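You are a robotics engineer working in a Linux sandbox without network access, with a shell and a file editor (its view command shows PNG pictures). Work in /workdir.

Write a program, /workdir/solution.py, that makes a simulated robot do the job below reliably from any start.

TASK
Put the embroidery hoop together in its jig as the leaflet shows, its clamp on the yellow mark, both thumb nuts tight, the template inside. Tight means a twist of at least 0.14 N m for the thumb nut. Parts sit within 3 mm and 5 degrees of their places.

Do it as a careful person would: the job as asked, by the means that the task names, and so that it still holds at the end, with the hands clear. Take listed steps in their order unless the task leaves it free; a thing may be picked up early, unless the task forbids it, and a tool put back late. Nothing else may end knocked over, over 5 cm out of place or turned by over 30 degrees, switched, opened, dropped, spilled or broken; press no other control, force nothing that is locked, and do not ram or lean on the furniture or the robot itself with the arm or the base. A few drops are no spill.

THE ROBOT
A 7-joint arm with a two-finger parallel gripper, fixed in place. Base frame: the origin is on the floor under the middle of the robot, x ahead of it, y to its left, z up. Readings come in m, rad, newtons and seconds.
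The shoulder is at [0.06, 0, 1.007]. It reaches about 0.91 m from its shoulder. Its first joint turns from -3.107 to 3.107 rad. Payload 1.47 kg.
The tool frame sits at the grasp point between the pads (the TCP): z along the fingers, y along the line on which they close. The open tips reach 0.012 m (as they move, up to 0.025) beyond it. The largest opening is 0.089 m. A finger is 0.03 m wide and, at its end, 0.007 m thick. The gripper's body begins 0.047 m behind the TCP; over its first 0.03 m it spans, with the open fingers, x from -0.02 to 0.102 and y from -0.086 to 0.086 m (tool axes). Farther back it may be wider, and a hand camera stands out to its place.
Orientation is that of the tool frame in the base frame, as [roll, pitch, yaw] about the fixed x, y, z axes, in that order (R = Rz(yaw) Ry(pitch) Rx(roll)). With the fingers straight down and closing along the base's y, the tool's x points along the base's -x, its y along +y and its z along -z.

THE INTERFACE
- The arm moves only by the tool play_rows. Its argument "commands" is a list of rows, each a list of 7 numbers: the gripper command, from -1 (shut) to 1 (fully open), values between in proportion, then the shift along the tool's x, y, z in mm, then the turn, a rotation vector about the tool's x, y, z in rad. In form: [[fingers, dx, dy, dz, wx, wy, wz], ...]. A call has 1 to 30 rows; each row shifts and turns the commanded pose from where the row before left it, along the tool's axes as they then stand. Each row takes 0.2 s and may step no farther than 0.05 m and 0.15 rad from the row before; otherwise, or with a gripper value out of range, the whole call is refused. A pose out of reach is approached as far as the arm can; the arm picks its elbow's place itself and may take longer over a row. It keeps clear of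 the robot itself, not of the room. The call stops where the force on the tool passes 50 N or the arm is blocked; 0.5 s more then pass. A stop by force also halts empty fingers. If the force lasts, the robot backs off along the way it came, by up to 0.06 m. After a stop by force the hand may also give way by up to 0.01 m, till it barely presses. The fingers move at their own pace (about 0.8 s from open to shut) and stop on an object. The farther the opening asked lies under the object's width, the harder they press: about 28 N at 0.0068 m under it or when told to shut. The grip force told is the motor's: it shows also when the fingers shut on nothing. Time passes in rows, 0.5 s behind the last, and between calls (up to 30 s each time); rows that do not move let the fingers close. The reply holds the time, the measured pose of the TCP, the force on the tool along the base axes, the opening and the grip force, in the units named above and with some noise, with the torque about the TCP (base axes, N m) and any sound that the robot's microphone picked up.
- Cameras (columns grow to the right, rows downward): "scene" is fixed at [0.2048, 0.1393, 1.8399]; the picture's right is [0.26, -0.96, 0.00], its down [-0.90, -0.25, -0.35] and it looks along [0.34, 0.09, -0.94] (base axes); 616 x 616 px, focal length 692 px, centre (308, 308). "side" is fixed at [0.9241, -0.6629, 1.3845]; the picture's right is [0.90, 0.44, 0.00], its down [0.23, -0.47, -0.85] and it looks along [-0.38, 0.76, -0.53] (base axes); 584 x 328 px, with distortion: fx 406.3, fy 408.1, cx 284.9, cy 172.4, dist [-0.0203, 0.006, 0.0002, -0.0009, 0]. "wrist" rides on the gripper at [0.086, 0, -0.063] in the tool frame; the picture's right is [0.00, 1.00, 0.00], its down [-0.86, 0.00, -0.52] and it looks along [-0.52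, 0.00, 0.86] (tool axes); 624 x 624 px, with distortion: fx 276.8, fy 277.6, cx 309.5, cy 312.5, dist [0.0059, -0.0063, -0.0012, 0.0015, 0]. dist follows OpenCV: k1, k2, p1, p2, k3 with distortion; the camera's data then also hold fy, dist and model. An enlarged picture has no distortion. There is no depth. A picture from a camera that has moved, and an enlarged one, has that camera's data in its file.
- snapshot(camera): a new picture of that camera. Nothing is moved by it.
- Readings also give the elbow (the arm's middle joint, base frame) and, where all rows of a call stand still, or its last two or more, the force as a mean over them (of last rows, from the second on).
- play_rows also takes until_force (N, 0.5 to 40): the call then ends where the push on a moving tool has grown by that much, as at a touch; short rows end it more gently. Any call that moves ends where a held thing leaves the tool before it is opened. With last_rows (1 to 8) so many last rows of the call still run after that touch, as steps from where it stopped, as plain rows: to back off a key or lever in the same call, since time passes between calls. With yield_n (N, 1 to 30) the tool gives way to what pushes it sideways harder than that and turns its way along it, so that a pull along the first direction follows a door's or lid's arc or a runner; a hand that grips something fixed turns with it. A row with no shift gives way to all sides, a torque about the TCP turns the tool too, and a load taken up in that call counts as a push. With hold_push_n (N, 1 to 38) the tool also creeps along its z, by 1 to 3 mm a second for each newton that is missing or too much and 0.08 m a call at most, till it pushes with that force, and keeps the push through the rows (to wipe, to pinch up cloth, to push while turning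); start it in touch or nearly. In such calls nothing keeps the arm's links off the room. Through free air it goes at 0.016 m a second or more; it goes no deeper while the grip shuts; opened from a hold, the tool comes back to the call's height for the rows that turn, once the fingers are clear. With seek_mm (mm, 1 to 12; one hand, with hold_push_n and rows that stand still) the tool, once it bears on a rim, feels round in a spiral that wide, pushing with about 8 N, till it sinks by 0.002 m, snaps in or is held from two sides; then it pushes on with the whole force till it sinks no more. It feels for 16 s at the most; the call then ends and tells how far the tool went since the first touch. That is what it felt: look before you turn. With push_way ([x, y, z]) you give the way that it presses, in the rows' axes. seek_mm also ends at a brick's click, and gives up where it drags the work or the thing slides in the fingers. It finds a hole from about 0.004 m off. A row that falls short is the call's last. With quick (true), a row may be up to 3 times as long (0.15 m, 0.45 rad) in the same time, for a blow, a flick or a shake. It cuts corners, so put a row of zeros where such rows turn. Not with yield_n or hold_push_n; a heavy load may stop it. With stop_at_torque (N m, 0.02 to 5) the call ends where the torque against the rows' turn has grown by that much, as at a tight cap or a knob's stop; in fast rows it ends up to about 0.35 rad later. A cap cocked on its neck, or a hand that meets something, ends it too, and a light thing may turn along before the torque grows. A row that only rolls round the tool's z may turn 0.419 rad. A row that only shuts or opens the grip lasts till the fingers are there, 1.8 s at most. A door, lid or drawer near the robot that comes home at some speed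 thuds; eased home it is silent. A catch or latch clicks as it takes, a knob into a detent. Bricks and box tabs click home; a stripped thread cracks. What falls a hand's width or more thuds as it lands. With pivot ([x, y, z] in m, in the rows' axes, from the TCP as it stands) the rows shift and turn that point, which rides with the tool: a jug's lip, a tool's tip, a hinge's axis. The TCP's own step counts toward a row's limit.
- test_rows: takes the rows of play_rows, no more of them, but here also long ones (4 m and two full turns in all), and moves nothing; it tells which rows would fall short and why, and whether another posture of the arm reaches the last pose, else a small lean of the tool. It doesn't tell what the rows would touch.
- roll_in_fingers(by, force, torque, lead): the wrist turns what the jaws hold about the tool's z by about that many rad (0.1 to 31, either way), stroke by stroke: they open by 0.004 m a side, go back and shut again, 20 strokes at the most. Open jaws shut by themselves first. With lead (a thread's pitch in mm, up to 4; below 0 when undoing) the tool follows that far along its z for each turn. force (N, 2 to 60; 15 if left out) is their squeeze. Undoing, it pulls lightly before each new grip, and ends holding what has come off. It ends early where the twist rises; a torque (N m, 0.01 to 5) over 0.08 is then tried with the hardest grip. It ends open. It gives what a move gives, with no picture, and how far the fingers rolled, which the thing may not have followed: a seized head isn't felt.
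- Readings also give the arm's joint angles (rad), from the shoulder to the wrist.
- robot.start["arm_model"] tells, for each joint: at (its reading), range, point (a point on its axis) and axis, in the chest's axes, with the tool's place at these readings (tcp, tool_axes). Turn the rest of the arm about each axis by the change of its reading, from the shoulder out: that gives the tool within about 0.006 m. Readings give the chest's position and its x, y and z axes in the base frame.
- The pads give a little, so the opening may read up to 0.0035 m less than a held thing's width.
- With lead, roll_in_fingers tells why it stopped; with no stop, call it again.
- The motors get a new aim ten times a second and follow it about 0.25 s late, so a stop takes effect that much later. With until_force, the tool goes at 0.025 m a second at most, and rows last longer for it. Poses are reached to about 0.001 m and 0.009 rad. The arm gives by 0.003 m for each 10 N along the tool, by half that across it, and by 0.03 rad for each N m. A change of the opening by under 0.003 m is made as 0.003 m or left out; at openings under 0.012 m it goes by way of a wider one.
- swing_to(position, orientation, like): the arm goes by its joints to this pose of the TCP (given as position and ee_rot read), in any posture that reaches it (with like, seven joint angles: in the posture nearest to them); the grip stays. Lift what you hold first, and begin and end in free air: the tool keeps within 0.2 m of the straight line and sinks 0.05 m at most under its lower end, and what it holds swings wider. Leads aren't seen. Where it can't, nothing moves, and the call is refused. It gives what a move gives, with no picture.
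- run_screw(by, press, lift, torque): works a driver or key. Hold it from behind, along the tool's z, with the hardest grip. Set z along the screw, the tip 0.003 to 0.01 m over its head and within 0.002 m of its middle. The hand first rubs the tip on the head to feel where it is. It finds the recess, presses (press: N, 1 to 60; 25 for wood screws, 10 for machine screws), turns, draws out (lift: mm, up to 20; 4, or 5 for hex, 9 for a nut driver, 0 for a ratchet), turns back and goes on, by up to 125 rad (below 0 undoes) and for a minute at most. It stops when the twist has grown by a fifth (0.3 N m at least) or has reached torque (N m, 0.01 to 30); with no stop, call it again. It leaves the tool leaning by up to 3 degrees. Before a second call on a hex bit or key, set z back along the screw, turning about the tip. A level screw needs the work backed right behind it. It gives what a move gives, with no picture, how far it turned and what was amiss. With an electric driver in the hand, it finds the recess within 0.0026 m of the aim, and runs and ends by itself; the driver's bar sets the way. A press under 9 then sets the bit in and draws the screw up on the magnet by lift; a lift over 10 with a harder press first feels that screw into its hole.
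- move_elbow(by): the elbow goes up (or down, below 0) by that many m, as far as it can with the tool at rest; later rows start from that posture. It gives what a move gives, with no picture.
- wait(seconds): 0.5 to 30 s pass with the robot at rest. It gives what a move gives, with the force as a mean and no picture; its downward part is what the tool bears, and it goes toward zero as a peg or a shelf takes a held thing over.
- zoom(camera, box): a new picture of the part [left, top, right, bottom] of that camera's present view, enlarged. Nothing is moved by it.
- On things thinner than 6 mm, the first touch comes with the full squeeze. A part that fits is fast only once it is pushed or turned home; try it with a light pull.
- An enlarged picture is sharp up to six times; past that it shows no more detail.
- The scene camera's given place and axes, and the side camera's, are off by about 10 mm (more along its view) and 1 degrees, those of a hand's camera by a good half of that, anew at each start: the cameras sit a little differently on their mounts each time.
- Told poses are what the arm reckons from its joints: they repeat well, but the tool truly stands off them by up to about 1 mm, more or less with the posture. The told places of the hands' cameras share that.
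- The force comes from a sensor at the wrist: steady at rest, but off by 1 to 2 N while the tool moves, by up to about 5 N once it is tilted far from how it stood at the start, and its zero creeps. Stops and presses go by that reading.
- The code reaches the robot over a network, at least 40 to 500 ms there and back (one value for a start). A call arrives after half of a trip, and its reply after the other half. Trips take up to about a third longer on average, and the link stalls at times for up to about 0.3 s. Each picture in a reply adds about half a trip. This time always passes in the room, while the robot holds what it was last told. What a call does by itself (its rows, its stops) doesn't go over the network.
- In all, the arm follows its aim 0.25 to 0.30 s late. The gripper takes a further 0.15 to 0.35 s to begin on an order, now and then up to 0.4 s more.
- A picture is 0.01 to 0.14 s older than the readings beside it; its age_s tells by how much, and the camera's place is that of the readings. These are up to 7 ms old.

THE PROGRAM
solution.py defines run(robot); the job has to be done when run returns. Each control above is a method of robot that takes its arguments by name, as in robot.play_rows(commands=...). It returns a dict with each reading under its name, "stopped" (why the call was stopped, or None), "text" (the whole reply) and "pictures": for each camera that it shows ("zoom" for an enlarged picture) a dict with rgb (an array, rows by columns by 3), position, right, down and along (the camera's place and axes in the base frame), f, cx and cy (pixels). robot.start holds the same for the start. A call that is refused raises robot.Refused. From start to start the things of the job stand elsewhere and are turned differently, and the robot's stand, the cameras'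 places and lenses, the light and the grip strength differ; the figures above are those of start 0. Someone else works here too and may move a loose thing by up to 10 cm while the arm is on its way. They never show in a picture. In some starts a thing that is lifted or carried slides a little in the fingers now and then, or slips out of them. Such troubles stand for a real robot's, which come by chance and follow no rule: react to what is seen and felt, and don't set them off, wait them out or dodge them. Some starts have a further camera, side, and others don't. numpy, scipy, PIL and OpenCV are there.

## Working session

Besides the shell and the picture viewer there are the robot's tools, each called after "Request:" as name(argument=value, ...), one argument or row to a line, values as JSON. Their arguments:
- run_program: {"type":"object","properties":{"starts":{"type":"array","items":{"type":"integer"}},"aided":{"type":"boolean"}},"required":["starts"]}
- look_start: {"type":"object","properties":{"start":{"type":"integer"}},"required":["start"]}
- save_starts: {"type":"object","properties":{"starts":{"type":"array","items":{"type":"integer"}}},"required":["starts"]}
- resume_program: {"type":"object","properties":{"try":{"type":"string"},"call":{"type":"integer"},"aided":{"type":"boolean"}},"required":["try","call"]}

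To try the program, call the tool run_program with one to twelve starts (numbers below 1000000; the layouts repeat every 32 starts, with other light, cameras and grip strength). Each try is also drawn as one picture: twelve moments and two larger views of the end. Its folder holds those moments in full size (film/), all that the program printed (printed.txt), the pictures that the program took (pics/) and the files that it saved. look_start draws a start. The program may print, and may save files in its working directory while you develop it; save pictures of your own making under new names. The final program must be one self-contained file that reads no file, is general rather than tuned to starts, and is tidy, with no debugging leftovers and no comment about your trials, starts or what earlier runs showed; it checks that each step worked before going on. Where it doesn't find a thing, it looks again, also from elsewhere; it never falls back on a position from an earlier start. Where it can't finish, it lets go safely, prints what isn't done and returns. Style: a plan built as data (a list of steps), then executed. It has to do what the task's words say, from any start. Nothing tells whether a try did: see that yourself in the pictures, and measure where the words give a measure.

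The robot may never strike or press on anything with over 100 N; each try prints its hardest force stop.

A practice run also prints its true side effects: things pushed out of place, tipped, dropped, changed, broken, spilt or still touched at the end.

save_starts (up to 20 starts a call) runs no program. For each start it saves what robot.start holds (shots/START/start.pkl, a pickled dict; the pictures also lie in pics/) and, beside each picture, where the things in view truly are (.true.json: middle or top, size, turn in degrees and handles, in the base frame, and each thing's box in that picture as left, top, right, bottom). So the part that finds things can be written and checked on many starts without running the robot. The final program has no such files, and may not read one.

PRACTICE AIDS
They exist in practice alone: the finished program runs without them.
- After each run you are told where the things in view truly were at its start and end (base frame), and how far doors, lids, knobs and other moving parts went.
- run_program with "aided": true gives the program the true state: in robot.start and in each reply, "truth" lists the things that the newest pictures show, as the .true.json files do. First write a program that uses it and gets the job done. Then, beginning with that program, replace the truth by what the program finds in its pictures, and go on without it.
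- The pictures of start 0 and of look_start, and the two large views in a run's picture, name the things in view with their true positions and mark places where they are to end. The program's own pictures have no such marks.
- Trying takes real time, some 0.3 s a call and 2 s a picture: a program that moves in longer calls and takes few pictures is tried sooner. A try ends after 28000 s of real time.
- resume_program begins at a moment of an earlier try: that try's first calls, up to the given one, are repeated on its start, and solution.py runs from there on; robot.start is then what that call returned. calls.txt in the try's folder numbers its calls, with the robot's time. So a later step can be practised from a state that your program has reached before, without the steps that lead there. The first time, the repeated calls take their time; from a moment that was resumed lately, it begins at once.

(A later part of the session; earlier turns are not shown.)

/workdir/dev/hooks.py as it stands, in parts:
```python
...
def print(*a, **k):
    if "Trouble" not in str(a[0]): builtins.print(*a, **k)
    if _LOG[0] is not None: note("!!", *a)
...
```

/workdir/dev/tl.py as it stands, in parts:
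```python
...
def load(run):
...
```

```bash
cd /workdir; cat src/e_arm.py; cat src/a_geom.py
```

```text
# ---------------------------------------------------------------- moving

PITCH = 0.8 * MM
WRIST_BEND = 5


class Trouble(Exception):
    """A step didn't go as it should."""


class Blocked(Trouble):
    """The arm didn't get where it was sent."""


def reading_pose(reply):
    return pose(reply["position"], Rotation.from_euler("xyz", reply["ee_rot"]).as_matrix())


def between(A, B, share, turn=0.0):
    """A pose on the way from A to B that makes the given turn about the vertical."""
    rest = rotvec(inv(A) @ spin(-turn) @ B)
    axes = spin(turn * share) @ A @ pose(turn=rest * share)
    return pose(A[:3, 3] + share * (B[:3, 3] - A[:3, 3]), axes[:3, :3])


def downward(position, direction, lean=0.0):
    """The tool pointing down with its x (the camera's side) along a heading; a positive lean tips it toward its x."""
    return shift(*position) @ spin(direction) @ pose(turn=(np.pi, 0, 0)) @ pose(turn=(0, lean, 0))


class Kinematics:
    """Tells whether, and with which joint angles, the arm reaches a pose with its elbow up."""

    def __init__(self, start):
        model = start["arm_model"]
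        chest = pose(start["chest position"], np.array(start["chest axes"], float).T)
        self.at, self.range = np.array(model["at"]), np.array(model["range"])
        self.points = apply(chest, model["point"])
        self.axes = unit(np.array(model["axis"]) @ chest[:3, :3].T)
        self.tool = chest @ pose(model["tcp"], Rotation.from_matrix(np.array(model["tool_axes"]).T).as_matrix())
        self.shoulder = self.points[1]

    def forward(self, q):
        T, axes, points = np.eye(4), np.empty((7, 3)), np.empty((7, 3))
        for k, turn in enumerate(Rotation.from_rotvec(self.axes * (q - self.at)[:, None]).as_matrix()):
            axes[k], points[k] = T[:3, :3] @ self.axes[k], apply(T, self.points[k])
            T = T @ pose(self.points[k] - turn @ self.points[k], turn)
        T = T @ self.tool
        return T, np.r_[np.cross(axes, T[:3, 3] - points).T, axes.T]

    def bearing(self, T):
        return float(np.arctan2(*(T[:3, 3] - self.shoulder)[1::-1]))

    def roll(self, T):
        """About the last joint's angle: zero with the camera on the far side."""
        return wrap(self.bearing(T) - heading(T))

    def turn(self, A, B):
        """The turn about the vertical from A to B that keeps the last joint off its limit."""
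        return wrap(self.bearing(B) - self.bearing(A)) - (self.roll(B) - self.roll(A))

    def solve(self, goal, spare=0.6):
        """Joint angles for a pose, or None; spare is the least angle of the elbow joint."""
        q = np.array([self.bearing(goal), 0.5, 0.0, 1.6, 0.0, 1.0, self.roll(goal)])
        free = [0, 1, 3, 4, 5, 6]
        for _ in range(25):
            T, J = self.forward(q)
            error = np.r_[goal[:3, 3] - T[:3, 3], rotvec(goal @ inv(T))]
            if np.abs(error).max() < 2e-4:
                q[6] = wrap(q[6])
                return q if (np.abs(q - self.range.mean(1)) < np.ptp(self.range) / 2).all() and q[3] >= spare else None
            J = J[:, free]
            step = np.linalg.solve(J.T @ J + 1e-5 * np.eye(6), J.T @ error)
            q[free] += step * min(1.0, 0.5 / np.abs(step).max())
            q[3] = max(q[3], spare - 0.05)
        return None

    def within_reach(self, T):
        """The pose, drawn toward the shoulder as far as needed."""
        inward = unit((self.shoulder - T[:3, 3]) * [1, 1, 0])
        short = 0.0
        for enough in (0.0, 0.016, 0.064, 0.128, 0.256):
            if self.solve(shift(*inward * enough) @ T) is not None:
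                while enough - short > 2 * MM:
                    middle = (short + enough) / 2
                    reached = self.solve(shift(*inward * middle) @ T) is not None
                    short, enough = (short, middle) if reached else (middle, enough)
                return shift(*inward * enough) @ T
            short = enough
        return T


class Arm:
    """The robot's controls, with the commanded pose kept track of."""

    def __init__(self, robot):
        self.robot, self.reply = robot, robot.start
        self.kinematics = Kinematics(robot.start)
        self.aim = self.pose
        self.fingers = 1.0
        self.held_width = None
        self.told_mount = inv(self.pose) @ camera_pose(robot.start["pictures"]["wrist"])
        self.mount = self.told_mount
        self.lens = robot.start["pictures"]["wrist"]
        self.gains = np.ones(3, np.float32)

    @property
    def pose(self):
        return reading_pose(self.reply)

    @property
    def opening(self):
        return self.reply["width"]

    def call(self, control, **arguments):
        try:
            self.reply = getattr(self.robot, control)(**arguments)
        except self.robot.Refused as refusal:
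            raise Blocked(f"{control} was refused: {refusal}") from refusal
        stopped = self.reply["stopped"]
        if self.held_width and (not self.grips(self.held_width) or "left the tool" in (stopped or "")):
            self.aim, self.held_width = self.pose, None
            raise Trouble("the part slipped in the fingers")
        if "out of reach" in self.reply["text"]:
            self.aim = self.pose
            raise Blocked("a pose is out of reach")
        return stopped

    def grips(self, width):
        """Whether the fingers stand on something of about that width."""
        return max(width - 0.005, 0.3 * width) < self.opening < width + 0.003

    def play(self, poses, **options):
        """Goes through the poses, a row each. Returns why it stopped early, or None."""
        for first in range(0, len(poses), 30):
            batch = poses[first:first + 30]
            steps = [inv(a) @ b for a, b in zip([self.aim] + batch, batch)]
            rows = [[self.fingers, *(s[:3, 3] / MM).tolist(), *rotvec(s).tolist()] for s in steps]
            stopped = self.call("play_rows", commands=rows, **options)
            start, self.aim = self.aim, batch[-1]
            if stopped:
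                way = unit(self.aim[:3, 3] - start[:3, 3])
                straight = apart(start, self.aim)[1] < 0.005
                on_line = pose(start[:3, 3] + way * (way @ (self.pose[:3, 3] - start[:3, 3])), start[:3, :3])
                self.aim = on_line if straight and apart(on_line, self.pose)[0] < 2 * MM else self.pose
                return stopped
        return None

    def line(self, goal, turn=0.0, step=0.03, swivel=0.14):
        """Poses within reach that lead to the goal, starting and ending gently."""
        distance = norm(goal[:3, 3] - self.aim[:3, 3])
        angle = abs(turn) + apart(spin(turn) @ self.aim, goal)[1]
        n = max(1, int(np.ceil(max(distance / step, angle / swivel))))
        speeds = np.r_[0.4, np.ones(n), 0.4] if n > 1 else np.ones(1)
        poses = [between(self.aim, goal, share, turn) for share in np.cumsum(speeds) / speeds.sum()]
        if angle > 0.2 or distance > 0.08:
            poses = [self.kinematics.within_reach(T) for T in poses[:-1]] + poses[-1:]
        cuts = [1 + int(apart(A, B)[0] / 0.048) for A, B in zip([self.aim] + poses, poses)]
        return [between(A, B, (k + 1) / n) for A, B, n in zip([self.aim] + poses, poses, cuts) for k in range(n)]

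    def move(self, goal, turn=0.0, step=0.03):
        stopped = self.play(self.line(goal, turn, step))
        if stopped:
            raise Blocked(stopped)

    def feel(self, goal, force, step=0.004):
        """Moves toward the goal until it meets something. Tells whether it did."""
        return self.play(self.line(goal, step=step), until_force=force) is not None

    def settle(self, goal, point=(0, 0, 0), tolerance=0.4 * MM):
        """Moves to the goal and corrects until a point of the tool is there by the readings."""
        self.move(goal, step=0.012)
        for _ in range(5):
            error = apply(goal, point) - apply(self.pose, point)
            turn = rotvec(goal @ inv(self.pose))
            if norm(error) > 5 * MM:
                raise Trouble("something hinders the hand")
            if norm(error[:2]) < tolerance and abs(error[2]) < 2 * tolerance and norm(turn) < 0.008:
                break
            self.move(nudged(self.aim, 0.7 * np.r_[error, turn * (norm(turn) > 0.004)], apply(self.aim, point)))
            self.aim = goal

    def swing(self, goal):
        """Goes by the joints to a pose, with the elbow up."""
        q = self.kinematics.solve(goal)
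        stopped = self.call("swing_to", position=goal[:3, 3].tolist(), like=q.tolist(),
                            orientation=Rotation.from_matrix(goal[:3, :3]).as_euler("xyz").tolist())
        self.aim = self.pose if stopped else goal
        if stopped:
            raise Blocked(stopped)

    def set_fingers(self, opening):
        self.held_width = None
        self.fingers = float(np.clip((opening - 0.0447) / 0.0441, -1, 1))

    def open_to(self, opening):
        self.set_fingers(opening)
        self.play([self.aim])
        if abs(self.opening - min(opening, FULL_OPENING)) > 0.003:
            self.play([self.aim] * 3)

    def shut(self):
        self.fingers = -1.0
        self.play([self.aim])
        self.play([self.aim] * 2)

    def screw(self, angle, twist):
        """Rolls a nut between the fingers. Returns how far, and whether the twist was met."""
        self.held_width = None
        stopped = self.call("roll_in_fingers", by=angle, force=15, torque=twist, lead=PITCH / MM)
        self.aim = self.pose
        self.set_fingers(self.opening)
        return abs(self.reply["fingers rolled"]), "torque asked" in (stopped or "")

    def wrist_view(self, picture):
        tool = pose(self.pose[:3, 3], (camera_pose(picture) @ inv(self.told_mount))[:3, :3])
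        return View(picture, tool @ self.mount, tool, self.opening, self.gains)

    def rest(self):
        self.call("wait", seconds=0.5)

    def snapshot(self):
        return self.wrist_view(self.robot.snapshot(camera="wrist")["pictures"]["wrist"])

    def zoom(self, points, margin=0.006):
        """An enlarged wrist picture of the points."""
        local = apply(inv(self.pose @ self.mount), points)
        depth = np.maximum(local[:, 2:], 0.02)
        size = self.lens["rgb"].shape[0]
        pixels = np.clip(local[:, :2] / depth * self.lens["f"] + [self.lens["cx"], self.lens["cy"]], 0, [size, 0.85 * size])
        half = np.clip(np.ptp(pixels, axis=0).max() / 2 + margin * self.lens["f"] / np.median(depth), size / 12, size / 2 - 1)
        middle = np.clip((pixels.min(0) + pixels.max(0)) / 2, half, size - half)
        box = [int(v) for v in (*(middle - half), *(middle + half))]
        return self.wrist_view(self.robot.zoom(camera="wrist", box=box)["pictures"]["zoom"])
import itertools

import cv2
import numpy as np
from scipy import ndimage
from scipy.optimize import least_squares
from scipy.spatial.transform import Rotation

MM = 0.001
UP = np.array([0.0, 0.0, 1.0])


# ---------------------------------------------------------------- poses (4 x 4)

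def pose(position=(0, 0, 0), turn=(0, 0, 0)):
    """A pose from a position and a rotation vector or matrix."""
    T = np.eye(4)
    turn = np.asarray(turn, float)
    T[:3, :3] = turn if turn.ndim == 2 else Rotation.from_rotvec(turn).as_matrix()
    T[:3, 3] = position
    return T


def shift(x=0.0, y=0.0, z=0.0):
    return pose((x, y, z))


def spin(angle):
    return pose(turn=(0, 0, angle))


def inv(T):
    return pose(-T[:3, :3].T @ T[:3, 3], T[:3, :3].T)


def apply(T, points):
    return np.asarray(points, float) @ T[:3, :3].T + T[:3, 3]


def rotvec(T):
    return Rotation.from_matrix(T[:3, :3]).as_rotvec()


def heading(T):
    return float(np.arctan2(T[1, 0], T[0, 0]))


def tilt(T):
    return float(np.arccos(np.clip(T[2, 2], -1, 1)))


def level(T):
    return shift(*T[:3, 3]) @ spin(heading(T))


def wrap(angle):
    return (angle + np.pi) % (2 * np.pi) - np.pi


def norm(v):
    return float(np.linalg.norm(v))


def unit(v):
    return v / np.maximum(np.linalg.norm(v, axis=-1, keepdims=True), 1e-12)


def apart(A, B):
    """Distance and angle between two poses."""
    return norm(A[:3, 3] - B[:3, 3]), norm(rotvec(inv(A) @ B))
```

```bash
cd /workdir; cat src/c_parts.py; cut -c1-220 runs/015_start14/log.txt
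```

```text
# ---------------------------------------------------------------- the hand (tool frame)

FULL_OPENING = 0.0888
FINGER_HALF = 15.5 * MM


def tip_reach(opening):
    """How far the finger tips stand beyond the TCP."""
    return float(np.interp(opening, [0, 0.008, 0.022, 0.045, 0.067, 0.089],
                           [0.0240, 0.0244, 0.0250, 0.0231, 0.0192, 0.0120]))


def hand_solids(opening):
    """What the hand hides from its camera."""
    tip, half = tip_reach(opening) / MM, opening / 2 / MM
    steps = ((16, 7.5, -0.6), (17, 11.5, 20), (20, 18, 40), (20, 24, 49), (20, 32, 55), (20, 55, 60))
    return [Box((-40, 24), (-55, 55), (-110, -44), drawn=False)] + [
        Box((-x, x), (s * (half - 0.6), s * (half + out)), (-90, tip - back), drawn=False)
        for s in (1, -1) for x, out, back in steps]


def pad_outlines(opening):
    """The lower and the far edge of both pads of the wide open hand."""
    half = opening / 2 / MM
    return [Trace(line, pitch=0.7, face=(0, -s, 0)) for s in (1, -1)
            for line in ([(-11.5, s * half, 10.5), (11.5, s * half, 10.5)],
                         [(-14.3, s * half, 7.5), (-14.3, s * half, -20)])]


def finger_points(opening):
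    tip, half = tip_reach(opening), opening / 2
    rows = [(0, 0), (0, 0.0035), (0, 0.007), (0.009, 0), (0.009, 0.0105), (0.017, 0.0135), (0.035, 0.02)]
    return np.array([(x, s * (half + out), tip - back) for x in np.linspace(-FINGER_HALF, FINGER_HALF, 7)
                     for s in (1, -1) for back, out in rows])


BODY_POINTS = np.array([(x, y, z) for z in (-0.047, -0.08) for x in (-0.04, 0.0, 0.04) for y in (-0.086, 0, 0.086)]
                       + [(x, y, z) for z in (-0.047, -0.08) for x in (0.075, 0.105) for y in (-0.03, 0.03)]
                       + [(0.08 * np.cos(a), 0.08 * np.sin(a), z) for z in (-0.14, -0.2, -0.26)
                          for a in np.arange(8) * np.pi / 4])


def hand_points(opening):
    return np.r_[finger_points(opening), BODY_POINTS]


# ---------------------------------------------------------------- the parts (sizes in mm)
# The jig's frame lies in the middle of its top, x along it and the yellow mark at -y.
# A part's frame lies in its underside.

BOARD_Z = -16 * MM
TABLE_Z = -22 * MM
REST_Z = -1.2 * MM
EAR_TOP = 17.3
ARM_THICKNESS = 2.9
STUD_X = 74.0
STUD_TOP = 29.4
NUT_HEIGHT = 16.0
CORNERS = list(itertools.product((1, -1), (1, -1)))

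JIG_BASE = [Box((-160, 160), (-95, 95), (-16, 0), drawn=False),
            Box((-34, 34), (-99, -95), (-13.5, 0), drawn=False),
            rectangle((-34, 34), (-93.1, -66), 0.1, pitch=3)]
JIG_PINS = ([Box((s * 122.2, s * 137.8), (-11.8, 11.8), (0, EAR_TOP)) for s in (1, -1)]
            + [peg(s * 52.6, t * 52.6, 0, 9.35, 5, 2.35, 1.93, count=12) for s, t in CORNERS]
            + [peg(s * 92, t * 21.9, 0, 17.35, 5, 2.35, 1.93, count=12) for s, t in CORNERS])
MARK = [Box((-37, 37), (-101, -63), (-16, 0.1), drawn=False)]
BOARD = [Box((-360, 360), (-268, 332), (-22, -16), drawn=False),
         Box((-900, 900), (-310, 500), (-60, -22), drawn=False)]
ARM_REST = ([Box((175, 295), (-225, -115), (-16, -12), drawn=False)]
            + [Box((x, x + 8), (-220, -120), (-12, -1.2), drawn=False) for x in (200.6, 260.6)])
LEAFLET = [Box((-215, 215), (130 + 0.35 * h, 330), (h - 16, h + 14), drawn=False) for h in range(0, 270, 30)]
BESIDE_BOARD = [Box((-900, -412), (-310, -80), (-22, 75), drawn=False),
                Box((-900, -423), (-80, 500), (-22, 56), drawn=False),
                Box((540, 900), (-310, 500), (-22, 250), drawn=False)]


def pinch(x, y, tip_z, closing, width, lean=0.0):
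    """The tool's pose that takes a part at (x, y), closing along the given heading and
    leaning about that line, with the lowest corner of the tips at tip_z (all in mm)."""
    along = np.array([np.cos(closing), np.sin(closing), 0.0])
    axes = pose(turn=np.c_[np.cross(along, -UP), along, -UP]) @ pose(turn=(0, lean, 0))
    middle = np.array([x, y, tip_z]) * MM + UP * (FINGER_HALF - 0.001) * abs(np.sin(lean))
    return shift(*middle) @ axes @ shift(z=-tip_reach(width * MM))


class Grasp:
    """lying: the part's pose, if it doesn't lie upright. direct: whether the part can be put in from this grasp."""

    def __init__(self, x, y, tip_z, closing, width, lean=0.0, cost=0.0, play=11.0, lying=np.eye(4), direct=True):
        self.pose = inv(lying) @ pinch(x, y, tip_z, closing, width, lean)
        self.width = width * MM
        self.opening = (width + play) * MM
        self.cost, self.direct = cost + 4 * abs(lean), direct


def wall_grasps(radius, width, tip_z, angles, lean=0.0, cost=lambda a, s: 0.0):
    """Grasps across a ring's wall; a leaning finger is slid along so that it bears about the chosen point."""
    slide = np.sin(lean) * 12.0
    return [Grasp(radius * np.cos(a) - s * slide * np.sin(a), radius * np.sin(a) + s * slide * np.cos(a),
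                  tip_z, a + (s < 0) * np.pi, width, lean, cost(a, s), play=13.0)
            for a in np.radians(angles) for s in (1, -1)]


def clamp_out_of_sight(angle, side):
    """Whether the hand's camera loses the outer ring's clamp with that grasp of its wall."""
    return side * np.cos(angle) > 0.3 or np.sin(angle) > 0.55


def round_grasps(tip_z, width, lean=0.0, aside=0.0, closings=range(0, 360, 15), **how):
    """Grasps across a round part, with the fingers' middle so far aside of it."""
    return [Grasp(-aside * np.sin(a), aside * np.cos(a), tip_z, a, width, lean, **{"play": 14.0, **how})
            for a in np.radians(closings)]


def nut_grasps():
    """An upright nut is taken squarely if there is room; a fallen one so that it can be turned toward upright."""
    on_side = pose((0, NUT_HEIGHT / 2 * MM, 11 * MM), (np.pi / 2, 0, 0))
    on_top = pose((0, 0, NUT_HEIGHT * MM), (np.pi, 0, 0))
    grasps = round_grasps(2.0, 22) + round_grasps(2.0, 22, cost=3, play=7.0) + round_grasps(6.0, 22, cost=5, play=7.0)
    for lean, aside in ((0.3, 0), (0, 6), (0, -6), (0.3, -5), (0.6, -6), (0, 10), (0, -10)):
        grasps += round_grasps(2.0, 22, lean, aside, cost=6 + abs(aside) / 3, play=8.0, direct=False)
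    for aside in (0, 6, -6):
        for closing, lean, cost in ((180, -0.35, 1), (180, -0.15, 4), (0, 0.7, 2), (0, 0.35, 10), (180, 0.2, 10)):
            grasps += round_grasps(2.5, 22, lean, aside, [closing], cost=cost + abs(aside) / 2,
                                   play=9.0, lying=on_side, direct=False)
        for tip_z, lean in itertools.product((3.0, 8.0, 12.5), (0, 0.3)):
            grasps += round_grasps(tip_z, NUT_HEIGHT, lean, 1.5 * aside, [90, 270], cost=11 + (tip_z + abs(aside)) / 4,
                                   play=8.0, lying=on_side, direct=False)
    for lean in (0.55, 0.35):
        grasps += round_grasps(1.5, 22, -lean, 8 * lean, cost=8 - 12 * lean, play=10.0, lying=on_top, direct=False)
    return grasps


class Part:
    """period: the turn after which it looks the same (0 if round); face: the height of its
    broad top (mm); colour: the name of its colour; extent: its x and y range and height (mm);
    postures: the turns about the vertical and about its x after which it may be mistaken for itself."""

    def __init__(self, name, solids, period, face, colour, extent, grasps=(), postures=((0, 0),)):
        self.name, self.solids, self.period, self.postures = name, solids, period, postures
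        self.face, self.colour, self.grasps = face * MM, colour, grasps
        x, y, height = extent
        self.corners = np.array(list(itertools.product(x, y, (0, height)))) * MM
        self.middle = self.corners.mean(0)
        self.radius = max(np.abs(x).max(), np.abs(y).max()) * MM
        self.points = np.concatenate([s.edges(UP)[0] for s in solids if s.drawn])[::3]

    def resting(self, axes, middle, floor):
        """The pose with the axes of the given one that rests on a level, its middle over a point."""
        T = pose(turn=axes[:3, :3]) @ shift(*-self.middle)
        return shift(*middle[:2], floor - apply(T, self.corners)[:, 2].min()) @ T

    def unspun(self, T, like):
        """A round part's pose with its x level if it lies on its side, else near that of another pose."""
        if self.period:
            return T
        x, y, _ = (np.cross(UP, T[:3, 2]) if abs(T[2, 2]) < 0.6 else like[:3, 0]) @ T[:3, :3]
        return T @ spin(np.arctan2(y, x))


JIG = Part("jig", JIG_BASE + JIG_PINS, period=2 * np.pi, face=0, colour=None, extent=((-160, 160), (-95, 95), 17))

OUTER = Part(
    "outer ring",
    [Lathe(0, 0, [(60.7, 0.4), (68.55, 0.4), (68.55, 10.8), (60.7, 10.8)], count=90)]
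    + [solid for s in (1, -1) for solid in (
        Box((s * 2.2, s * 13.8), (-82.6, -67.5), (0.4, 10.8), pitch=1.5),
        Placed(Lathe(0, 0, [(0, 13.8), (4, 13.8), (4, 24), (0, 24)], count=12),
               pose((0, -76.8 * MM, 5.5 * MM), (0, s * np.pi / 2, 0))))],
    period=2 * np.pi, face=10.8, colour="pale", extent=((-69, 69), (-83, 69), 11),
    grasps=wall_grasps(70.6, 23.5, 1.5, [-90])
    + [grasp for lean in (0, 0.3, 0.6) for tip_z in (1.5, 4.5)
       for grasp in wall_grasps(63.6, 9.5, tip_z, range(-40, 221, 20 if lean else 10), lean,
                                lambda a, s: 0.7 * tip_z + 2 * clamp_out_of_sight(a, s))])
CLAMP_COLOURS = [("pale", 1.0, (4, 8, 12), (-72, -76, -80), 10.8), ("pale", -1.0, (16, 18), (-72, -76, -80), 9.0),
                 ("pale", -0.3, (0,), (-72, -76, -80), 10.8), ("brass", 0.7, (16, 19, 22), (-75, -77, -79), 9.0)]

INNER = Part(
    "inner ring",
    [Lathe(0, 0, [(52.9, 0), (58.85, 0), (60, 1.4), (60, EAR_TOP), (52.9, EAR_TOP)], count=90)]
    + [solid for s in (1, -1) for solid in (
        Box((s * 57, s * 99.8), (-15.8, 15.8), (11.6, EAR_TOP), pitch=2),
        peg(s * STUD_X, 0, EAR_TOP, STUD_TOP, 2.4, 2.1, 0.9, count=12),
        peg(s * 92, 0, EAR_TOP, 22.9, 2.5, 3.3, 1.0, count=12))],
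    period=np.pi, face=EAR_TOP, colour="green", extent=((-100, 100), (-60, 60), STUD_TOP),
    grasps=[grasp for lean in (0, 0.15, 0.3, 0.45, 0.6, 0.75, 0.9, 1.05, -0.15, -0.3)
            for grasp in wall_grasps(55.5, 8.5, 6.0, range(-140, -39, 10), lean, lambda a, s: np.cos(a) ** 2 / 2)]
    + wall_grasps(55.5, 8.5, 12.7, range(-130, -49, 20), cost=lambda a, s: 6))

ARM = Part(
    "hoop arm",
    [Box((-11, 77), (-16, 16), (0, ARM_THICKNESS), drawn=False),
     Box((74.2, 77), (-16, 16), (0, 15.6), drawn=False),
     Trace([(x, y, ARM_THICKNESS) for x, y in ((74, 16.05), (-11, 16.05), (-11, -16.05), (74, -16.05))], pitch=1.5),
     Trace([(-11, 16, 0.25), (-11, -16, 0.25)], pitch=1.5, face=(-1, 0, 0)),
     rectangle((74.2, 77), (-16, 16), 15.6),
     circle(0, 0, ARM_THICKNESS, 3.0, 24), circle(18, 0, ARM_THICKNESS, 3.0, 24)],
    period=2 * np.pi, face=ARM_THICKNESS, colour="pale", extent=((-11, 77), (-16, 16), 16),
    postures=((0, 0), (np.pi, 0)),
    grasps=[Grasp(x, 0, tip_z, s * np.pi / 2, 32, lean, cost + (s < 0), play=10.0)
            for x, tip_z, cost in ((41, -7.5, 0), (66, 1.0, 3), (44, -3, 4), (56, -3, 4), (20, -3, 6), (4, -3, 8))
            for s in (1, -1) for lean in (0, 0.1, -0.1, 0.2, -0.2, 0.3, -0.3)]
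    + [Grasp(75.5, y, tip_z, closing, 3, lean, cost=6.0 + abs(y) / 5 + tip_z - 4.5, play=14.0)
       for y in (0, 10, -10) for tip_z in (4.5, 8) for closing in (0, np.pi) for lean in (0, 0.15, -0.15, 0.3, -0.3)])

NUT = Part(
    "thumb nut",
    [Lathe(0, 0, [(0, 0), (10, 0), (11, 1), (11, NUT_HEIGHT - 3.2), (9, NUT_HEIGHT), (0, NUT_HEIGHT)], count=48),
     circle(0, 0, 0, 3.5, face=-UP)],
    period=0, face=NUT_HEIGHT - 3, colour="brass", extent=((-11, 11), (-11, 11), NUT_HEIGHT),
    postures=[(0, 0), (0, np.pi)] + [(a, np.pi / 2) for a in np.arange(12) * np.pi / 6], grasps=nut_grasps())

TEMPLATE = Part(
    "template",
    [Lathe(0, 0, [(0, 0), (52, 0), (52, 2.4), (0, 2.4)], drawn=False), circle(0, 0, 2.4, 52, 96),
     peg(0, 0, 2.4, 28.2, 8, 1.0, 1.0)],
    period=0, face=2.4, colour="pale", extent=((-52, 52), (-52, 52), 28.2),
    grasps=[grasp for lean in (0, 0.3, 0.6) for tip_z in (7.0, 15.0)
            for grasp in round_grasps(tip_z, 16, lean, cost=3 * bool(lean) + (tip_z - 7) / 2)])
jig [0.5408 0.3152 0.7631] -45.1 mount [ 81.9  -4.3 -69.3] [0.88, 0.83, 0.89, 0.88, 0.85, 0.86]
== the outer ring in the jig, its clamp on the yellow mark 36.3
survey hoop arm 0.99 [202.5 -140.0 -1.2 | 0.0 0.0 0.0]
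survey hoop arm 0.98 [202.5 -200.0 -1.2 | 0.0 0.0 0.0]
survey thumb nut 0.95 [-140.0 -187.5 -16.0 | 0.0 0.0 0.0]
survey thumb nut 0.94 [5.0 -127.5 -16.0 | 0.0 0.0 0.0]
survey outer ring 0.88 [-277.5 -32.5 -16.0 | 0.0 0.0 90.0]
survey inner ring 0.78 [325.0 62.5 -16.0 | 0.0 0.0 60.0]
survey template 0.59 [-297.5 122.5 -16.0 | 0.0 0.0 0.0]
choose outer ring 0.94 [0.0 -70.6 26.4 | 180.0 0.0 0.0] rolls 0.17 1.34
measure outer ring 0.81 [-278.7 -32.5 -15.7 | 0.1 0.1 90.9] [0.81, 0.82] #34 err 2 tilt 0/0 ov1
measure outer ring 0.82 [-279.0 -32.4 -15.6 | 0.1 0.1 90.9] [0.82, 0.85] #39 err 2 tilt 0/0 ov2
shut outer ring 0.024 28.4 [0.0, -0.1, 0.3] [-0.0 0.2 -0.7 | -0.3 0.1 0.4]
grip outer ring [0.86, 0.86, 0.86] change [0.6 -0.0 -0.0 | 0.2 -0.1 -0.6] w 0.024 ov3
grip outer ring [0.9, 0.9, 0.9] change [-0.0 -0.0 -0.1 | 0.0 0.2 -0.1] w 0.024 ov4
above [-0.2 -0.9 13.3 | 0.1 0.0 -0.2]
lowered [0.1 -0.2 0.5 | 0.4 0.2 -0.2] True [0.3, 0.3, 0.6] [-0.06, 0.03, 0.01]
check outer ring 0.87 [-0.3 -0.2 0.5 | -0.0 0.1 0.2] middle off [-0.3 -0.2] ov5
== the inner ring in the outer ring 122.9
choose inner ring 1.86 [42.5 -35.7 30.4 | 163.1 76.1 0.0] rolls 2.22 0.41
measure inner ring 0.94 [325.2 64.7 -15.6 | 0.1 0.1 -119.3] [0.94, 0.93] #78 err 1 tilt 0/0 ov6
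choose inner ring 2.03 [-37.1 -41.3 32.3 | 166.0 -60.4 12.5] rolls 0.54 -1.12
measure inner ring 0.91 [325.0 65.2 -15.4 | 0.1 -0.1 60.7] [0.91, 0.91] #85 err 2 tilt 0/0 ov7
measure inner ring 0.93 [325.2 65.0 -15.4 | 0.2 -0.1 60.7] [0.93, 0.93] #90 err 2 tilt 0/0 ov8
shut inner ring 0.0088 28.4 [-0.5, 0.1, 0.2] [0.1 -0.5 -0.4 | -0.2 0.1 0.1]
grip inner ring [0.92] change [1.6 -0.7 0.6 | 0.2 -0.2 -1.3] w 0.0088 ov9
grip inner ring [0.37, 0.94] change [0.8 -0.9 -2.7 | -2.8 -1.9 -1.8] w 0.0088 ov10
base 0.84 [-0.7 -0.4 0.1 | -0.0 -0.0 0.1] ov11
above [0.2 -0.1 14.1 | -0.1 -0.1 0.2]
lowered [0.3 0.6 6.9 | -0.1 -0.1 0.2] False [0.4, 0.3, -0.8] [-0.04, 0.03, 0.02]
base 0.77 [-0.7 -0.1 0.1 | -0.0 0.0 0.0] ov12
check inner ring 0.95 [-1.0 -0.2 0.2 | -0.0 0.0 0.1] middle off [-1.7 -0.3] ov13
== the right arm on its ear 186.2
choose hoop arm 3.22 [41.0 0.0 16.7 | 0.0 180.0 0.0] rolls -2.28 -1.96
measure hoop arm 0.92 [202.3 -138.5 -1.1 | -0.0 -0.0 0.0] [0.92, 0.93] #124 err 1 tilt 0/0 ov14
measure hoop arm 0.96 [202.4 -138.2 -0.9 | -0.0 -0.1 -0.0] [0.96, 0.96] #129 err 2 tilt 0/0 ov15
shut hoop arm 0.0316 27.5 [0.1, 0.1, 0.0] [-0.2 0.4 -0.5 | -0.2 0.0 -0.1]
grip hoop arm [0.93] change [-0.1 0.6 0.1 | 0.2 -0.1 -0.1] w 0.0316 ov16
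grip hoop arm [0.66, 0.94] change [-0.1 -0.0 -4.6 | -0.2 -1.0 0.0] w 0.032 ov17
base 0.55 [-1.5 0.1 0.0 | 0.0 -0.0 0.0] ov18
above [-0.2 -0.5 14.8 | -0.0 0.0 -0.0]
lowered [0.3 0.5 0.4 | -0.0 -0.1 -0.1] False [-0.6, 0.0, 2.1] [-0.1, 0.03, -0.02]
base 0.93 [-1.5 -0.2 0.0 | 0.0 -0.0 0.1] ov19
check hoop arm 0.9 [0.5 0.6 0.1 | 0.0 -0.0 -0.2] middle off [-1.   0.5] ov20
== the left arm on its ear 233.9
choose hoop arm 2.09 [41.0 0.0 16.7 | 0.0 180.0 0.0] rolls -2.35 1.57
measure hoop arm 0.96 [202.6 -200.4 -1.3 | -0.0 -0.0 -0.0] [0.96, 0.95] #161 err 1 tilt 0/0 ov21
measure hoop arm 0.97 [202.4 -200.4 -1.1 | -0.0 -0.1 -0.0] [0.97, 0.97] #166 err 1 tilt 0/0 ov22
shut hoop arm 0.032 27.6 [0.2, 0.4, 0.1] [0.5 0.3 -1.0 | 0.2 -0.0 0.2]
grip hoop arm [0.94] change [0.1 0.7 -0.0 | -0.2 -0.2 -0.6] w 0.032 ov23
grip hoop arm [0.93] change [0.0 0.0 -0.1 | -0.1 -0.0 0.0] w 0.032 ov24
base 0.57 [-1.6 -0.7 0.0 | -0.0 0.0 0.2] ov25
above [-0.3 0.2 14.7 | 0.1 -0.0 0.4]
lowered [-0.8 -0.3 6.6 | 0.0 0.0 0.3] True [0.2, -0.1, 1.8] [-0.07, 0.01, 0.0]
lowered [0.1 0.5 0.1 | 0.0 -0.1 0.3] True [0.3, 0.4, 0.9] [0.0, 0.05, 0.0]
base 0.52 [-1.2 -0.2 0.0 | 0.0 0.0 0.2] ov26
check hoop arm 0.89 [0.7 0.5 0.1 | -0.0 -0.0 0.6] middle off [1.8 1.4] ov27
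== the right thumb nut, tight 288.8
choose thumb nut 0.26 [0.0 0.0 27.0 | 127.3 127.3 0.0] rolls -0.27 0.72
measure thumb nut 0.99 [10.5 -127.8 -16.0 | -0.0 -0.0 0.0] [0.99, 0.99] #203 err 1 tilt 0/0 ov28
measure thumb nut 0.97 [10.6 -127.6 -16.0 | -0.0 0.0 -0.0] [0.97, 0.96] #208 err 1 tilt 0/0 ov29
shut thumb nut 0.022 27.8 [0.1, 0.3, 0.1] [-0.2 -0.2 -0.8 | -0.0 -0.1 -0.0]
grip thumb nut [0.96] change [-0.2 -0.4 -0.0 | -0.1 0.1 -0.0] w 0.022 ov30
grip thumb nut [0.96] change [0.0 -0.0 -0.0 | -0.1 0.0 -0.0] w 0.022 ov31
base 0.49 [-1.3 0.3 0.0 | 0.0 0.0 0.2] ov32
above [-0.2 -0.1 12.7 | -0.2 -0.2 -0.2]
lowered [-0.2 0.7 5.2 | -0.2 -0.1 -0.2] True [-0.1, -0.2, 0.2] [0.07, 0.01, 0.01]
   <229 roll_in_fingers> time: 348.5 / contact_force: [0.2, 0.2, 0.0] / moment: [-0.04, 0.04, 0.0] / width: 0.0335 / fingers rolled: 3.002 / strokes: 3
   <232 roll_in_fingers> time: 404.3 / contact_force: [0.0, 0.2, 0.0] / moment: [-0.05, 0.01, 0.01] / width: 0.0324 / fingers rolled: 13.003 / strokes: 6
   <240 roll_in_fingers> time: 462.5 / contact_force: [0.1, 0.0, -0.2] / moment: [-0.02, 0.03, 0.01] / width: 0.0328 / fingers rolled: 13.003 / strokes: 6
   <248 roll_in_fingers> time: 508.3 / contact_force: [0.2, 0.3, 0.0] / moment: [-0.06, 0.04, 0.0] / width: 0.0328 / fingers rolled: 8.901 / strokes: 5 / stopped: the twist at the wrist rose to the torque asked for
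   <256 roll_in_fingers> time: 529.9 / contact_force: [0.1, 0.3, 0.0] / moment: [-0.05, 0.03, 0.01] / width: 0.0332 / fingers rolled: 0.192 / strokes: 2 / stopped: the twist at the wrist rose to the torque asked for
base 0.4 [-0.1 0.2 0.1 | -0.0 0.0 -0.5] ov33
check thumb nut 0.97 [0.3 -0.3 0.0 | 0.0 0.0 0.0] middle off [ 0.2 -0.8] ov34
== the left thumb nut, tight 542.0
choose thumb nut 0.43 [0.0 0.0 27.0 | 127.3 127.3 0.0] rolls 0.06 0.98
measure thumb nut 0.99 [-137.1 -190.0 -16.0 | -0.0 -0.0 0.0] [0.99, 0.97] #274 err 1 tilt 0/0 ov35
measure thumb nut 0.99 [-137.5 -190.1 -16.1 | -0.0 -0.0 0.0] [0.99, 0.99] #279 err 1 tilt 0/0 ov36
shut thumb nut 0.022 27.7 [0.2, 0.1, -0.1] [0.1 0.3 0.0 | -0.2 0.1 -0.2]
grip thumb nut [0.97] change [0.4 -0.2 -0.3 | 0.2 0.0 0.0] w 0.022 ov37
grip thumb nut [0.98] change [-0.0 -0.1 -0.1 | -0.1 -0.0 0.0] w 0.022 ov38
base 0.62 [-0.1 -0.2 0.1 | -0.0 -0.0 -0.5] ov39
above [-0.3 0.1 12.9 | 0.1 0.1 0.1]
lowered [-0.2 -0.1 5.2 | -0.0 0.2 0.1] True [-0.1, 0.0, 0.3] [-0.01, 0.03, 0.0]
   <297 roll_in_fingers> time: 598.2 / contact_force: [0.1, 0.2, 0.0] / moment: [-0.04, 0.02, 0.01] / width: 0.0332 / fingers rolled: 3.002 / strokes: 3
   <302 roll_in_fingers> time: 655.3 / contact_force: [0.2, 0.2, 0.1] / moment: [-0.04, 0.05, 0.01] / width: 0.0324 / fingers rolled: 13.003 / strokes: 6
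   <306 roll_in_fingers> time: 709.9 / contact_force: [0.2, 0.2, 0.1] / moment: [-0.03, 0.04, 0.0] / width: 0.0335 / fingers rolled: 13.003 / strokes: 6
   <311 roll_in_fingers> time: 753.7 / contact_force: [0.1, 0.4, -0.1] / moment: [-0.06, 0.03, 0.0] / width: 0.0332 / fingers rolled: 9.076 / strokes: 5 / stopped: the twist at the wrist rose to the torque asked for
   <314 roll_in_fingers> time: 771.9 / contact_force: [0.1, 0.1, 0.0] / moment: [-0.02, 0.03, 0.01] / width: 0.0332 / fingers rolled: 0.297 / strokes: 2 / stopped: the twist at the wrist rose to the torque asked for
base 0.57 [0.3 0.0 0.0 | 0.0 -0.0 -0.4] ov40
check thumb nut 0.91 [0.1 0.2 0.0 | -0.0 0.0 -0.0] middle off [-0.2 -0.3] ov41
== the template inside the hoop 782.5
choose template 0.44 [0.0 0.0 31.7 | 68.9 -166.3 -0.0] rolls -2.1 0.06
measure template 0.91 [-297.4 123.5 -15.7 | 0.0 -0.0 -0.0] [0.91, 0.92] #330 err 2 tilt 0/0 ov42
measure template 0.81 [-297.6 123.4 -15.3 | 0.1 -0.1 -0.0] [0.81, 0.86] #335 err 2 tilt 0/0 ov43
shut template 0.0159 27.9 [0.2, 0.4, 0.1] [-0.1 -0.3 -0.7 | -0.2 -0.0 0.2]
grip template [0.86, 0.86, 0.86] change [-0.0 -0.3 0.5 | 0.1 0.1 0.0] w 0.0159 ov44
grip template [0.85, 0.85, 0.83] change [-0.1 -0.2 0.0 | 0.0 -0.1 -0.0] w 0.0156 ov45
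base 0.84 [0.0 0.1 0.0 | 0.0 0.0 -0.4] ov46
above [0.3 0.2 20.2 | 0.1 0.0 0.1]
lowered [-0.6 -0.1 0.7 | -0.1 -0.0 0.1] False [-0.1, -0.3, 2.5] [0.11, 0.09, 0.03]
base 0.91 [0.3 0.1 0.1 | -0.0 0.0 -0.4] ov47
check template 0.84 [-0.1 -0.5 0.1 | -0.0 0.0 -0.0] middle off [ 0.2 -0.4] ov48
base 0.94 [0.1 0.0 0.1 | -0.0 0.0 -0.4] ov49
check template 0.82 [0.0 -0.5 0.1 | -0.0 -0.0 -0.0] middle off [ 0.1 -0.5] ov50
base 0.61 [0.0 -0.0 0.0 | -0.0 0.0 -0.4] ov51
check thumb nut 0.92 [0.2 0.2 0.0 | -0.0 -0.0 -0.0] middle off [ 0.2 -0.3] ov52
base 0.54 [0.1 -0.0 0.0 | -0.0 -0.0 -0.4] ov53
check thumb nut 0.9 [0.2 -0.2 0.0 | -0.0 -0.0 0.0] middle off [ 0.4 -0.7] ov54
base 0.68 [0.0 -0.0 0.0 | -0.0 0.0 -0.4] ov55
check hoop arm 0.87 [-0.3 -0.0 0.1 | 0.0 -0.0 1.3] middle off [-0.4 -0.1] ov56
base 0.7 [0.1 0.0 0.0 | -0.0 -0.0 -0.4] ov57
check hoop arm 0.89 [0.2 -1.0 0.1 | 0.0 -0.0 4.1] middle off [0.2 0.7] ov58
base 0.81 [-0.9 0.0 0.1 | -0.0 -0.0 0.1] ov59
check inner ring 0.89 [1.0 0.0 0.1 | -0.0 -0.0 -0.4] middle off [0.1 0. ] ov60
check outer ring 0.86 [-0.9 -0.0 0.2 | -0.0 -0.0 0.0] middle off [-0.9 -0. ] ov61
true up 0.9 0.9 [-0.0 0.0 -0.0 | 0.0 0.0 0.0]
!! calls 389 cpu 61
```

```bash
cd /workdir; cat dev/tl.py; cat dev/calls.py; cat dev/build.py; ls dev; ls runs; ls runs/015_start14 | head -20
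```

```text
exec(open('/workdir/solution.py').read())
import sys; sys.path.insert(0,'/workdir/dev'); os.makedirs('/tmp/ov',exist_ok=True); os.chdir('/tmp/ov')
from replay import *; from sheet import sheet
def load(run):
    R=Replay(run); job=Assembly(R); f=f'/workdir/runs/{run}/cal2.pkl'
    if not os.path.exists(f):
        with contextlib.redirect_stdout(io.StringIO()):
            job.jig=job.find_jig(); job.calibrate()
        pickle.dump((job.jig,job.arm.mount,job.arm.gains),open(f,'wb'))
    job.jig,job.arm.mount,job.arm.gains=pickle.load(open(f,'rb'))
    def view(i):
        for j in range(i,-1,-1):
            if 'position' in R.log[j][2]: job.arm.reply=R.log[j][2]; break
        return job.arm.wrist_view(list(unpack(R.log[i][2])['pictures'].values())[0])
    pics=[(i,n[0]) for i,(n,k,r) in enumerate(R.log) if n in('snapshot','zoom')]
    return job,view,pics,R.log
def ovs(names,cols=1,size=None): sheet([cv2.imread('/tmp/ov/ov_%03d.jpg'%int(n[2:])) for n in names],cols,'/workdir/dev/s1.png',size)
import sys,pickle,numpy as np
np.set_printoptions(suppress=True,precision=3,linewidth=200)
L=pickle.load(open(f'/workdir/runs/{sys.argv[1]}/log.pkl','rb'))
for i in range(int(sys.argv[2]),int(sys.argv[3])):
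    n,k,r=L[i]
    if 'time' not in r: print(i,n); continue
    c=np.array(k.get('commands',[[0]*7]))
    print(i,n[:4],r['time'],len(c),c[:,1:4].sum(0).round(1),c[:,4:].sum(0).round(2),k.get('until_force',''),np.array(r['position']),np.array(r['ee_rot']).round(2),r['contact_force'],r['width'],(r['stopped'] or '')[:40])
import sys,glob
mode=sys.argv[1] if len(sys.argv)>1 else 'dev'
s=''.join(open(f).read() for f in sorted(glob.glob('/workdir/src/*.py')))
if mode=='final':
    s=''.join(l for l in s.splitlines(True) if not l.rstrip().endswith('# DEV'))
else:
    for f in sys.argv[2:]: s+='\n\n'+open(f).read()
    s+=open('/workdir/dev/hooks.py').read()
open('/workdir/solution.py','w').write(s)
compile(s,'solution.py','exec'); print(mode,len(s.splitlines()),'lines')
base.py
build.py
c1.py
calls.py
drift.py
e1.py
e2.py
e3.py
ed.py
f1.py
f1b.py
f2.py
f3.py
f4.py
f5.py
f6.py
hooks.py
jig7.pkl
jig7b.pkl
jig7c.pkl
jig7d.pkl
ld.py
lib.py
pr.sh
replay.py
s1.png
s2.png
shape.py
shape2.py
sheet.py
sol_010.py
sol_011.py
sol_015.py
src_v1
src_v2
t1.py
t2.py
t3.py
t4.py
t5.py
t6.py
t7.py
t8.py
t9.py
tl.py
torture.py
u1.py
u2.py
u3.py
u4.py
u5.py
v1.py
v2.py
v3.py
v4.py
v5.py
v6.py
v7.py
v8.py
v9.py
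001_start0
003_start0
004_start7
005_start7
006_start7
007_start0
008_start0
009_start0
009_start7
010_start0
010_start13
010_start7
010_start9
011_start0
011_start7
012_start10
012_start3
013_start5
013_start9
014_start15
014_start2
015_start1
015_start13
015_start14
015_start4
cal2.pkl
calls.txt
film
film.png
log.pkl
log.txt
ov_001.jpg
ov_002.jpg
ov_003.jpg
ov_004.jpg
ov_005.jpg
ov_006.jpg
ov_007.jpg
ov_008.jpg
ov_009.jpg
ov_010.jpg
ov_011.jpg
ov_012.jpg
ov_013.jpg
ov_014.jpg
```

```bash
cd /workdir; cat dev/hooks.py | head -90; cat > dev/yaws.py <<'E'
import sys,pickle,numpy as np
np.set_printoptions(suppress=True,precision=4,linewidth=200)
L=pickle.load(open(f'/workdir/runs/{sys.argv[1]}/log.pkl','rb'))
last=None
for i,(n,k,r) in enumerate(L):
    t=r.get('truth')
    if not t: continue
    if len(sys.argv)>2 and i==int(sys.argv[2]): print(t)
E
python dev/yaws.py 015_start14 384 | head -c 3000
```

```text
# ================= development hooks =================
import pickle, traceback, time, os, builtins
np.set_printoptions(suppress=True, linewidth=200, precision=4)
_N = [0]
DRAW = True
_LOG = [None]
def note(*a):
    if _LOG[0] is None: builtins.print(*a)
    else: builtins.print(*a, file=_LOG[0], flush=True)
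def print(*a, **k):
    if "Trouble" not in str(a[0]): builtins.print(*a, **k)
    if _LOG[0] is not None: note("!!", *a)
def show(T):
    return "[%.1f %.1f %.1f | %.1f %.1f %.1f]" % (*(T[:3, 3] / MM), *np.degrees(rotvec(T)))
def draw(tag, views, bodies, others=()):
    if not DRAW: return ""
    ims = []
    for v in views:
        im = np.ascontiguousarray(v.rgb[..., ::-1])
        for sol, T in bodies:
            e = Edges(v, sol, T, [b for b in list(bodies) + list(others) if b[0] is not sol or b[1] is not T])
            for p, s in zip(e.pixels, e.outline):
                cv2.circle(im, tuple((p * 16).astype(int).tolist()), 14, (0, 0, 255) if s else (255, 255, 0), -1, cv2.LINE_AA, 4)
        ims.append(cv2.resize(im, (624, 624)))
    _N[0] += 1
    cv2.imwrite("ov_%03d.jpg" % _N[0], np.hstack(ims), [cv2.IMWRITE_JPEG_QUALITY, 85])
    return "ov%d" % _N[0]
def versus(job, part, T):
    """the nearest true thing of that kind, and the call's number"""
    log = getattr(job.arm.robot, "log", None)
    if not log or _LOG[0] is None: return ""
    true = [x for x in log[-1][2].get("truth", []) if part.name in x["name"] and "centre" in x]
    if not true: return "#%d" % (len(log) - 1)
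    m = apply(T, part.middle)
    x = min(true, key=lambda x: norm(m - x["centre"]))
    return "#%d err %.0f tilt %.0f/%s" % (len(log) - 1, norm(m - x["centre"]) / MM, np.degrees(tilt(T)), x.get("tilt"))
class _Logged:
    def __init__(self, robot):
        self._r, self.start, self.Refused, self.log = robot, robot.start, robot.Refused, []
        self.log.append(("start", {}, self._pack(robot.start)))
    def _pack(self, r):
        r = dict(r)
        r["pictures"] = {k: dict(p, rgb=cv2.imencode(".jpg", np.ascontiguousarray(p["rgb"]), [cv2.IMWRITE_JPEG_QUALITY, 97, cv2.IMWRITE_JPEG_SAMPLING_FACTOR, cv2.IMWRITE_JPEG_SAMPLING_FACTOR_444])[1]) for k, p in r.get("pictures", {}).items()}
        return r
    def __getattr__(self, name):
        def call(**k):
            r = getattr(self._r, name)(**k)
            self.log.append((name, k, self._pack(r)))
            t = r.get("text", "")
            if (r.get("stopped") and "force on the tool changed" not in r["stopped"]) or name == "roll_in_fingers" or "sound" in t or "heard" in t:
                note("   <%d %s> %s" % (len(self.log) - 1, name, " / ".join(l for l in t.split("\n") if not l.startswith(("position", "ee_rot", "joint", "elbow", "chest", "mean", "grasp")))[:400]))
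            return r
        return call
_run = run
def run(robot):
    robot = _Logged(robot)
    _LOG[0] = open("log.txt", "w")
    t = time.process_time()
    try:
        _run(robot)
    except Exception:
        print(traceback.format_exc())
    finally:
        print("calls", len(robot.log), "cpu %.0f" % (time.process_time() - t))
        pickle.dump(robot.log, open("log.pkl", "wb"))
_carry = Assembly.carry_out
def _carry_out(self, steps):
    try:
        _carry(self, steps)
    finally:
        if self.jig is not None: pickle.dump((self.jig, self.arm.mount, self.arm.gains), open("cal2.pkl", "wb"))
Assembly.carry_out = _carry_out
[{'name': 'outer ring', 'centre': [0.535, 0.31, 0.767], 'size': [0.137, 0.152, 0.011], 'yaw': -45.0, 'tilt': 0, 'foot_top_z': [0.762, 0.773]}, {'name': 'inner ring', 'centre': [0.541, 0.314, 0.777], 'size': [0.2, 0.12, 0.03], 'yaw': -45.0, 'tilt': 0, 'foot_top_z': [0.762, 0.792]}, {'name': 'hoop arm', 'centre': [0.466, 0.39, 0.787], 'size': [0.088, 0.032, 0.016], 'yaw': 136.0, 'tilt': 0, 'foot_top_z': [0.779, 0.795]}, {'name': 'hoop arm', 'centre': [0.617, 0.239, 0.787], 'size': [0.088, 0.032, 0.016], 'yaw': -41.0, 'tilt': 0, 'foot_top_z': [0.779, 0.795]}, {'name': 'centring template', 'centre': [0.541, 0.314, 0.776], 'size': [0.104, 0.104, 0.028], 'yaw': 141.0, 'tilt': 0, 'foot_top_z': [0.762, 0.79]}, {'name': 'thumb nut', 'centre': [0.593, 0.262, 0.79], 'size': [0.022, 0.021, 0.016], 'yaw': 101.0, 'tilt': 0, 'foot_top_z': [0.782, 0.798]}, {'name': 'thumb nut', 'centre': [0.489, 0.367, 0.79], 'size': [0.022, 0.021, 0.016], 'yaw': -82.0, 'tilt': 0, 'foot_top_z': [0.782, 0.798]}, {'name': 'hoop jig', 'centre': [0.54, 0.313, 0.763], 'size': [0.32, 0.194, 0.034], 'yaw': -45.0, 'tilt': 0, 'foot_top_z': [0.746, 0.779]}, {'name': 'hoop board',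 'centre': [0.562, 0.336, 0.743], 'size': [0.72, 0.6, 0.006], 'yaw': -45.0, 'tilt': 0, 'foot_top_z': [0.74, 0.746]}, {'name': 'leaflet', 'centre': [0.703, 0.476, 0.879], 'size': [0.42, 0.193, 0.265], 'yaw': -45.0, 'tilt': 0, 'foot_top_z': [0.746, 1.011]}, {'name': 'arm rest', 'centre': [0.587, 0.028, 0.753], 'size': [0.12, 0.11, 0.015], 'yaw': -45.0, 'tilt': 0, 'foot_top_z': [0.746, 0.761]}]
```

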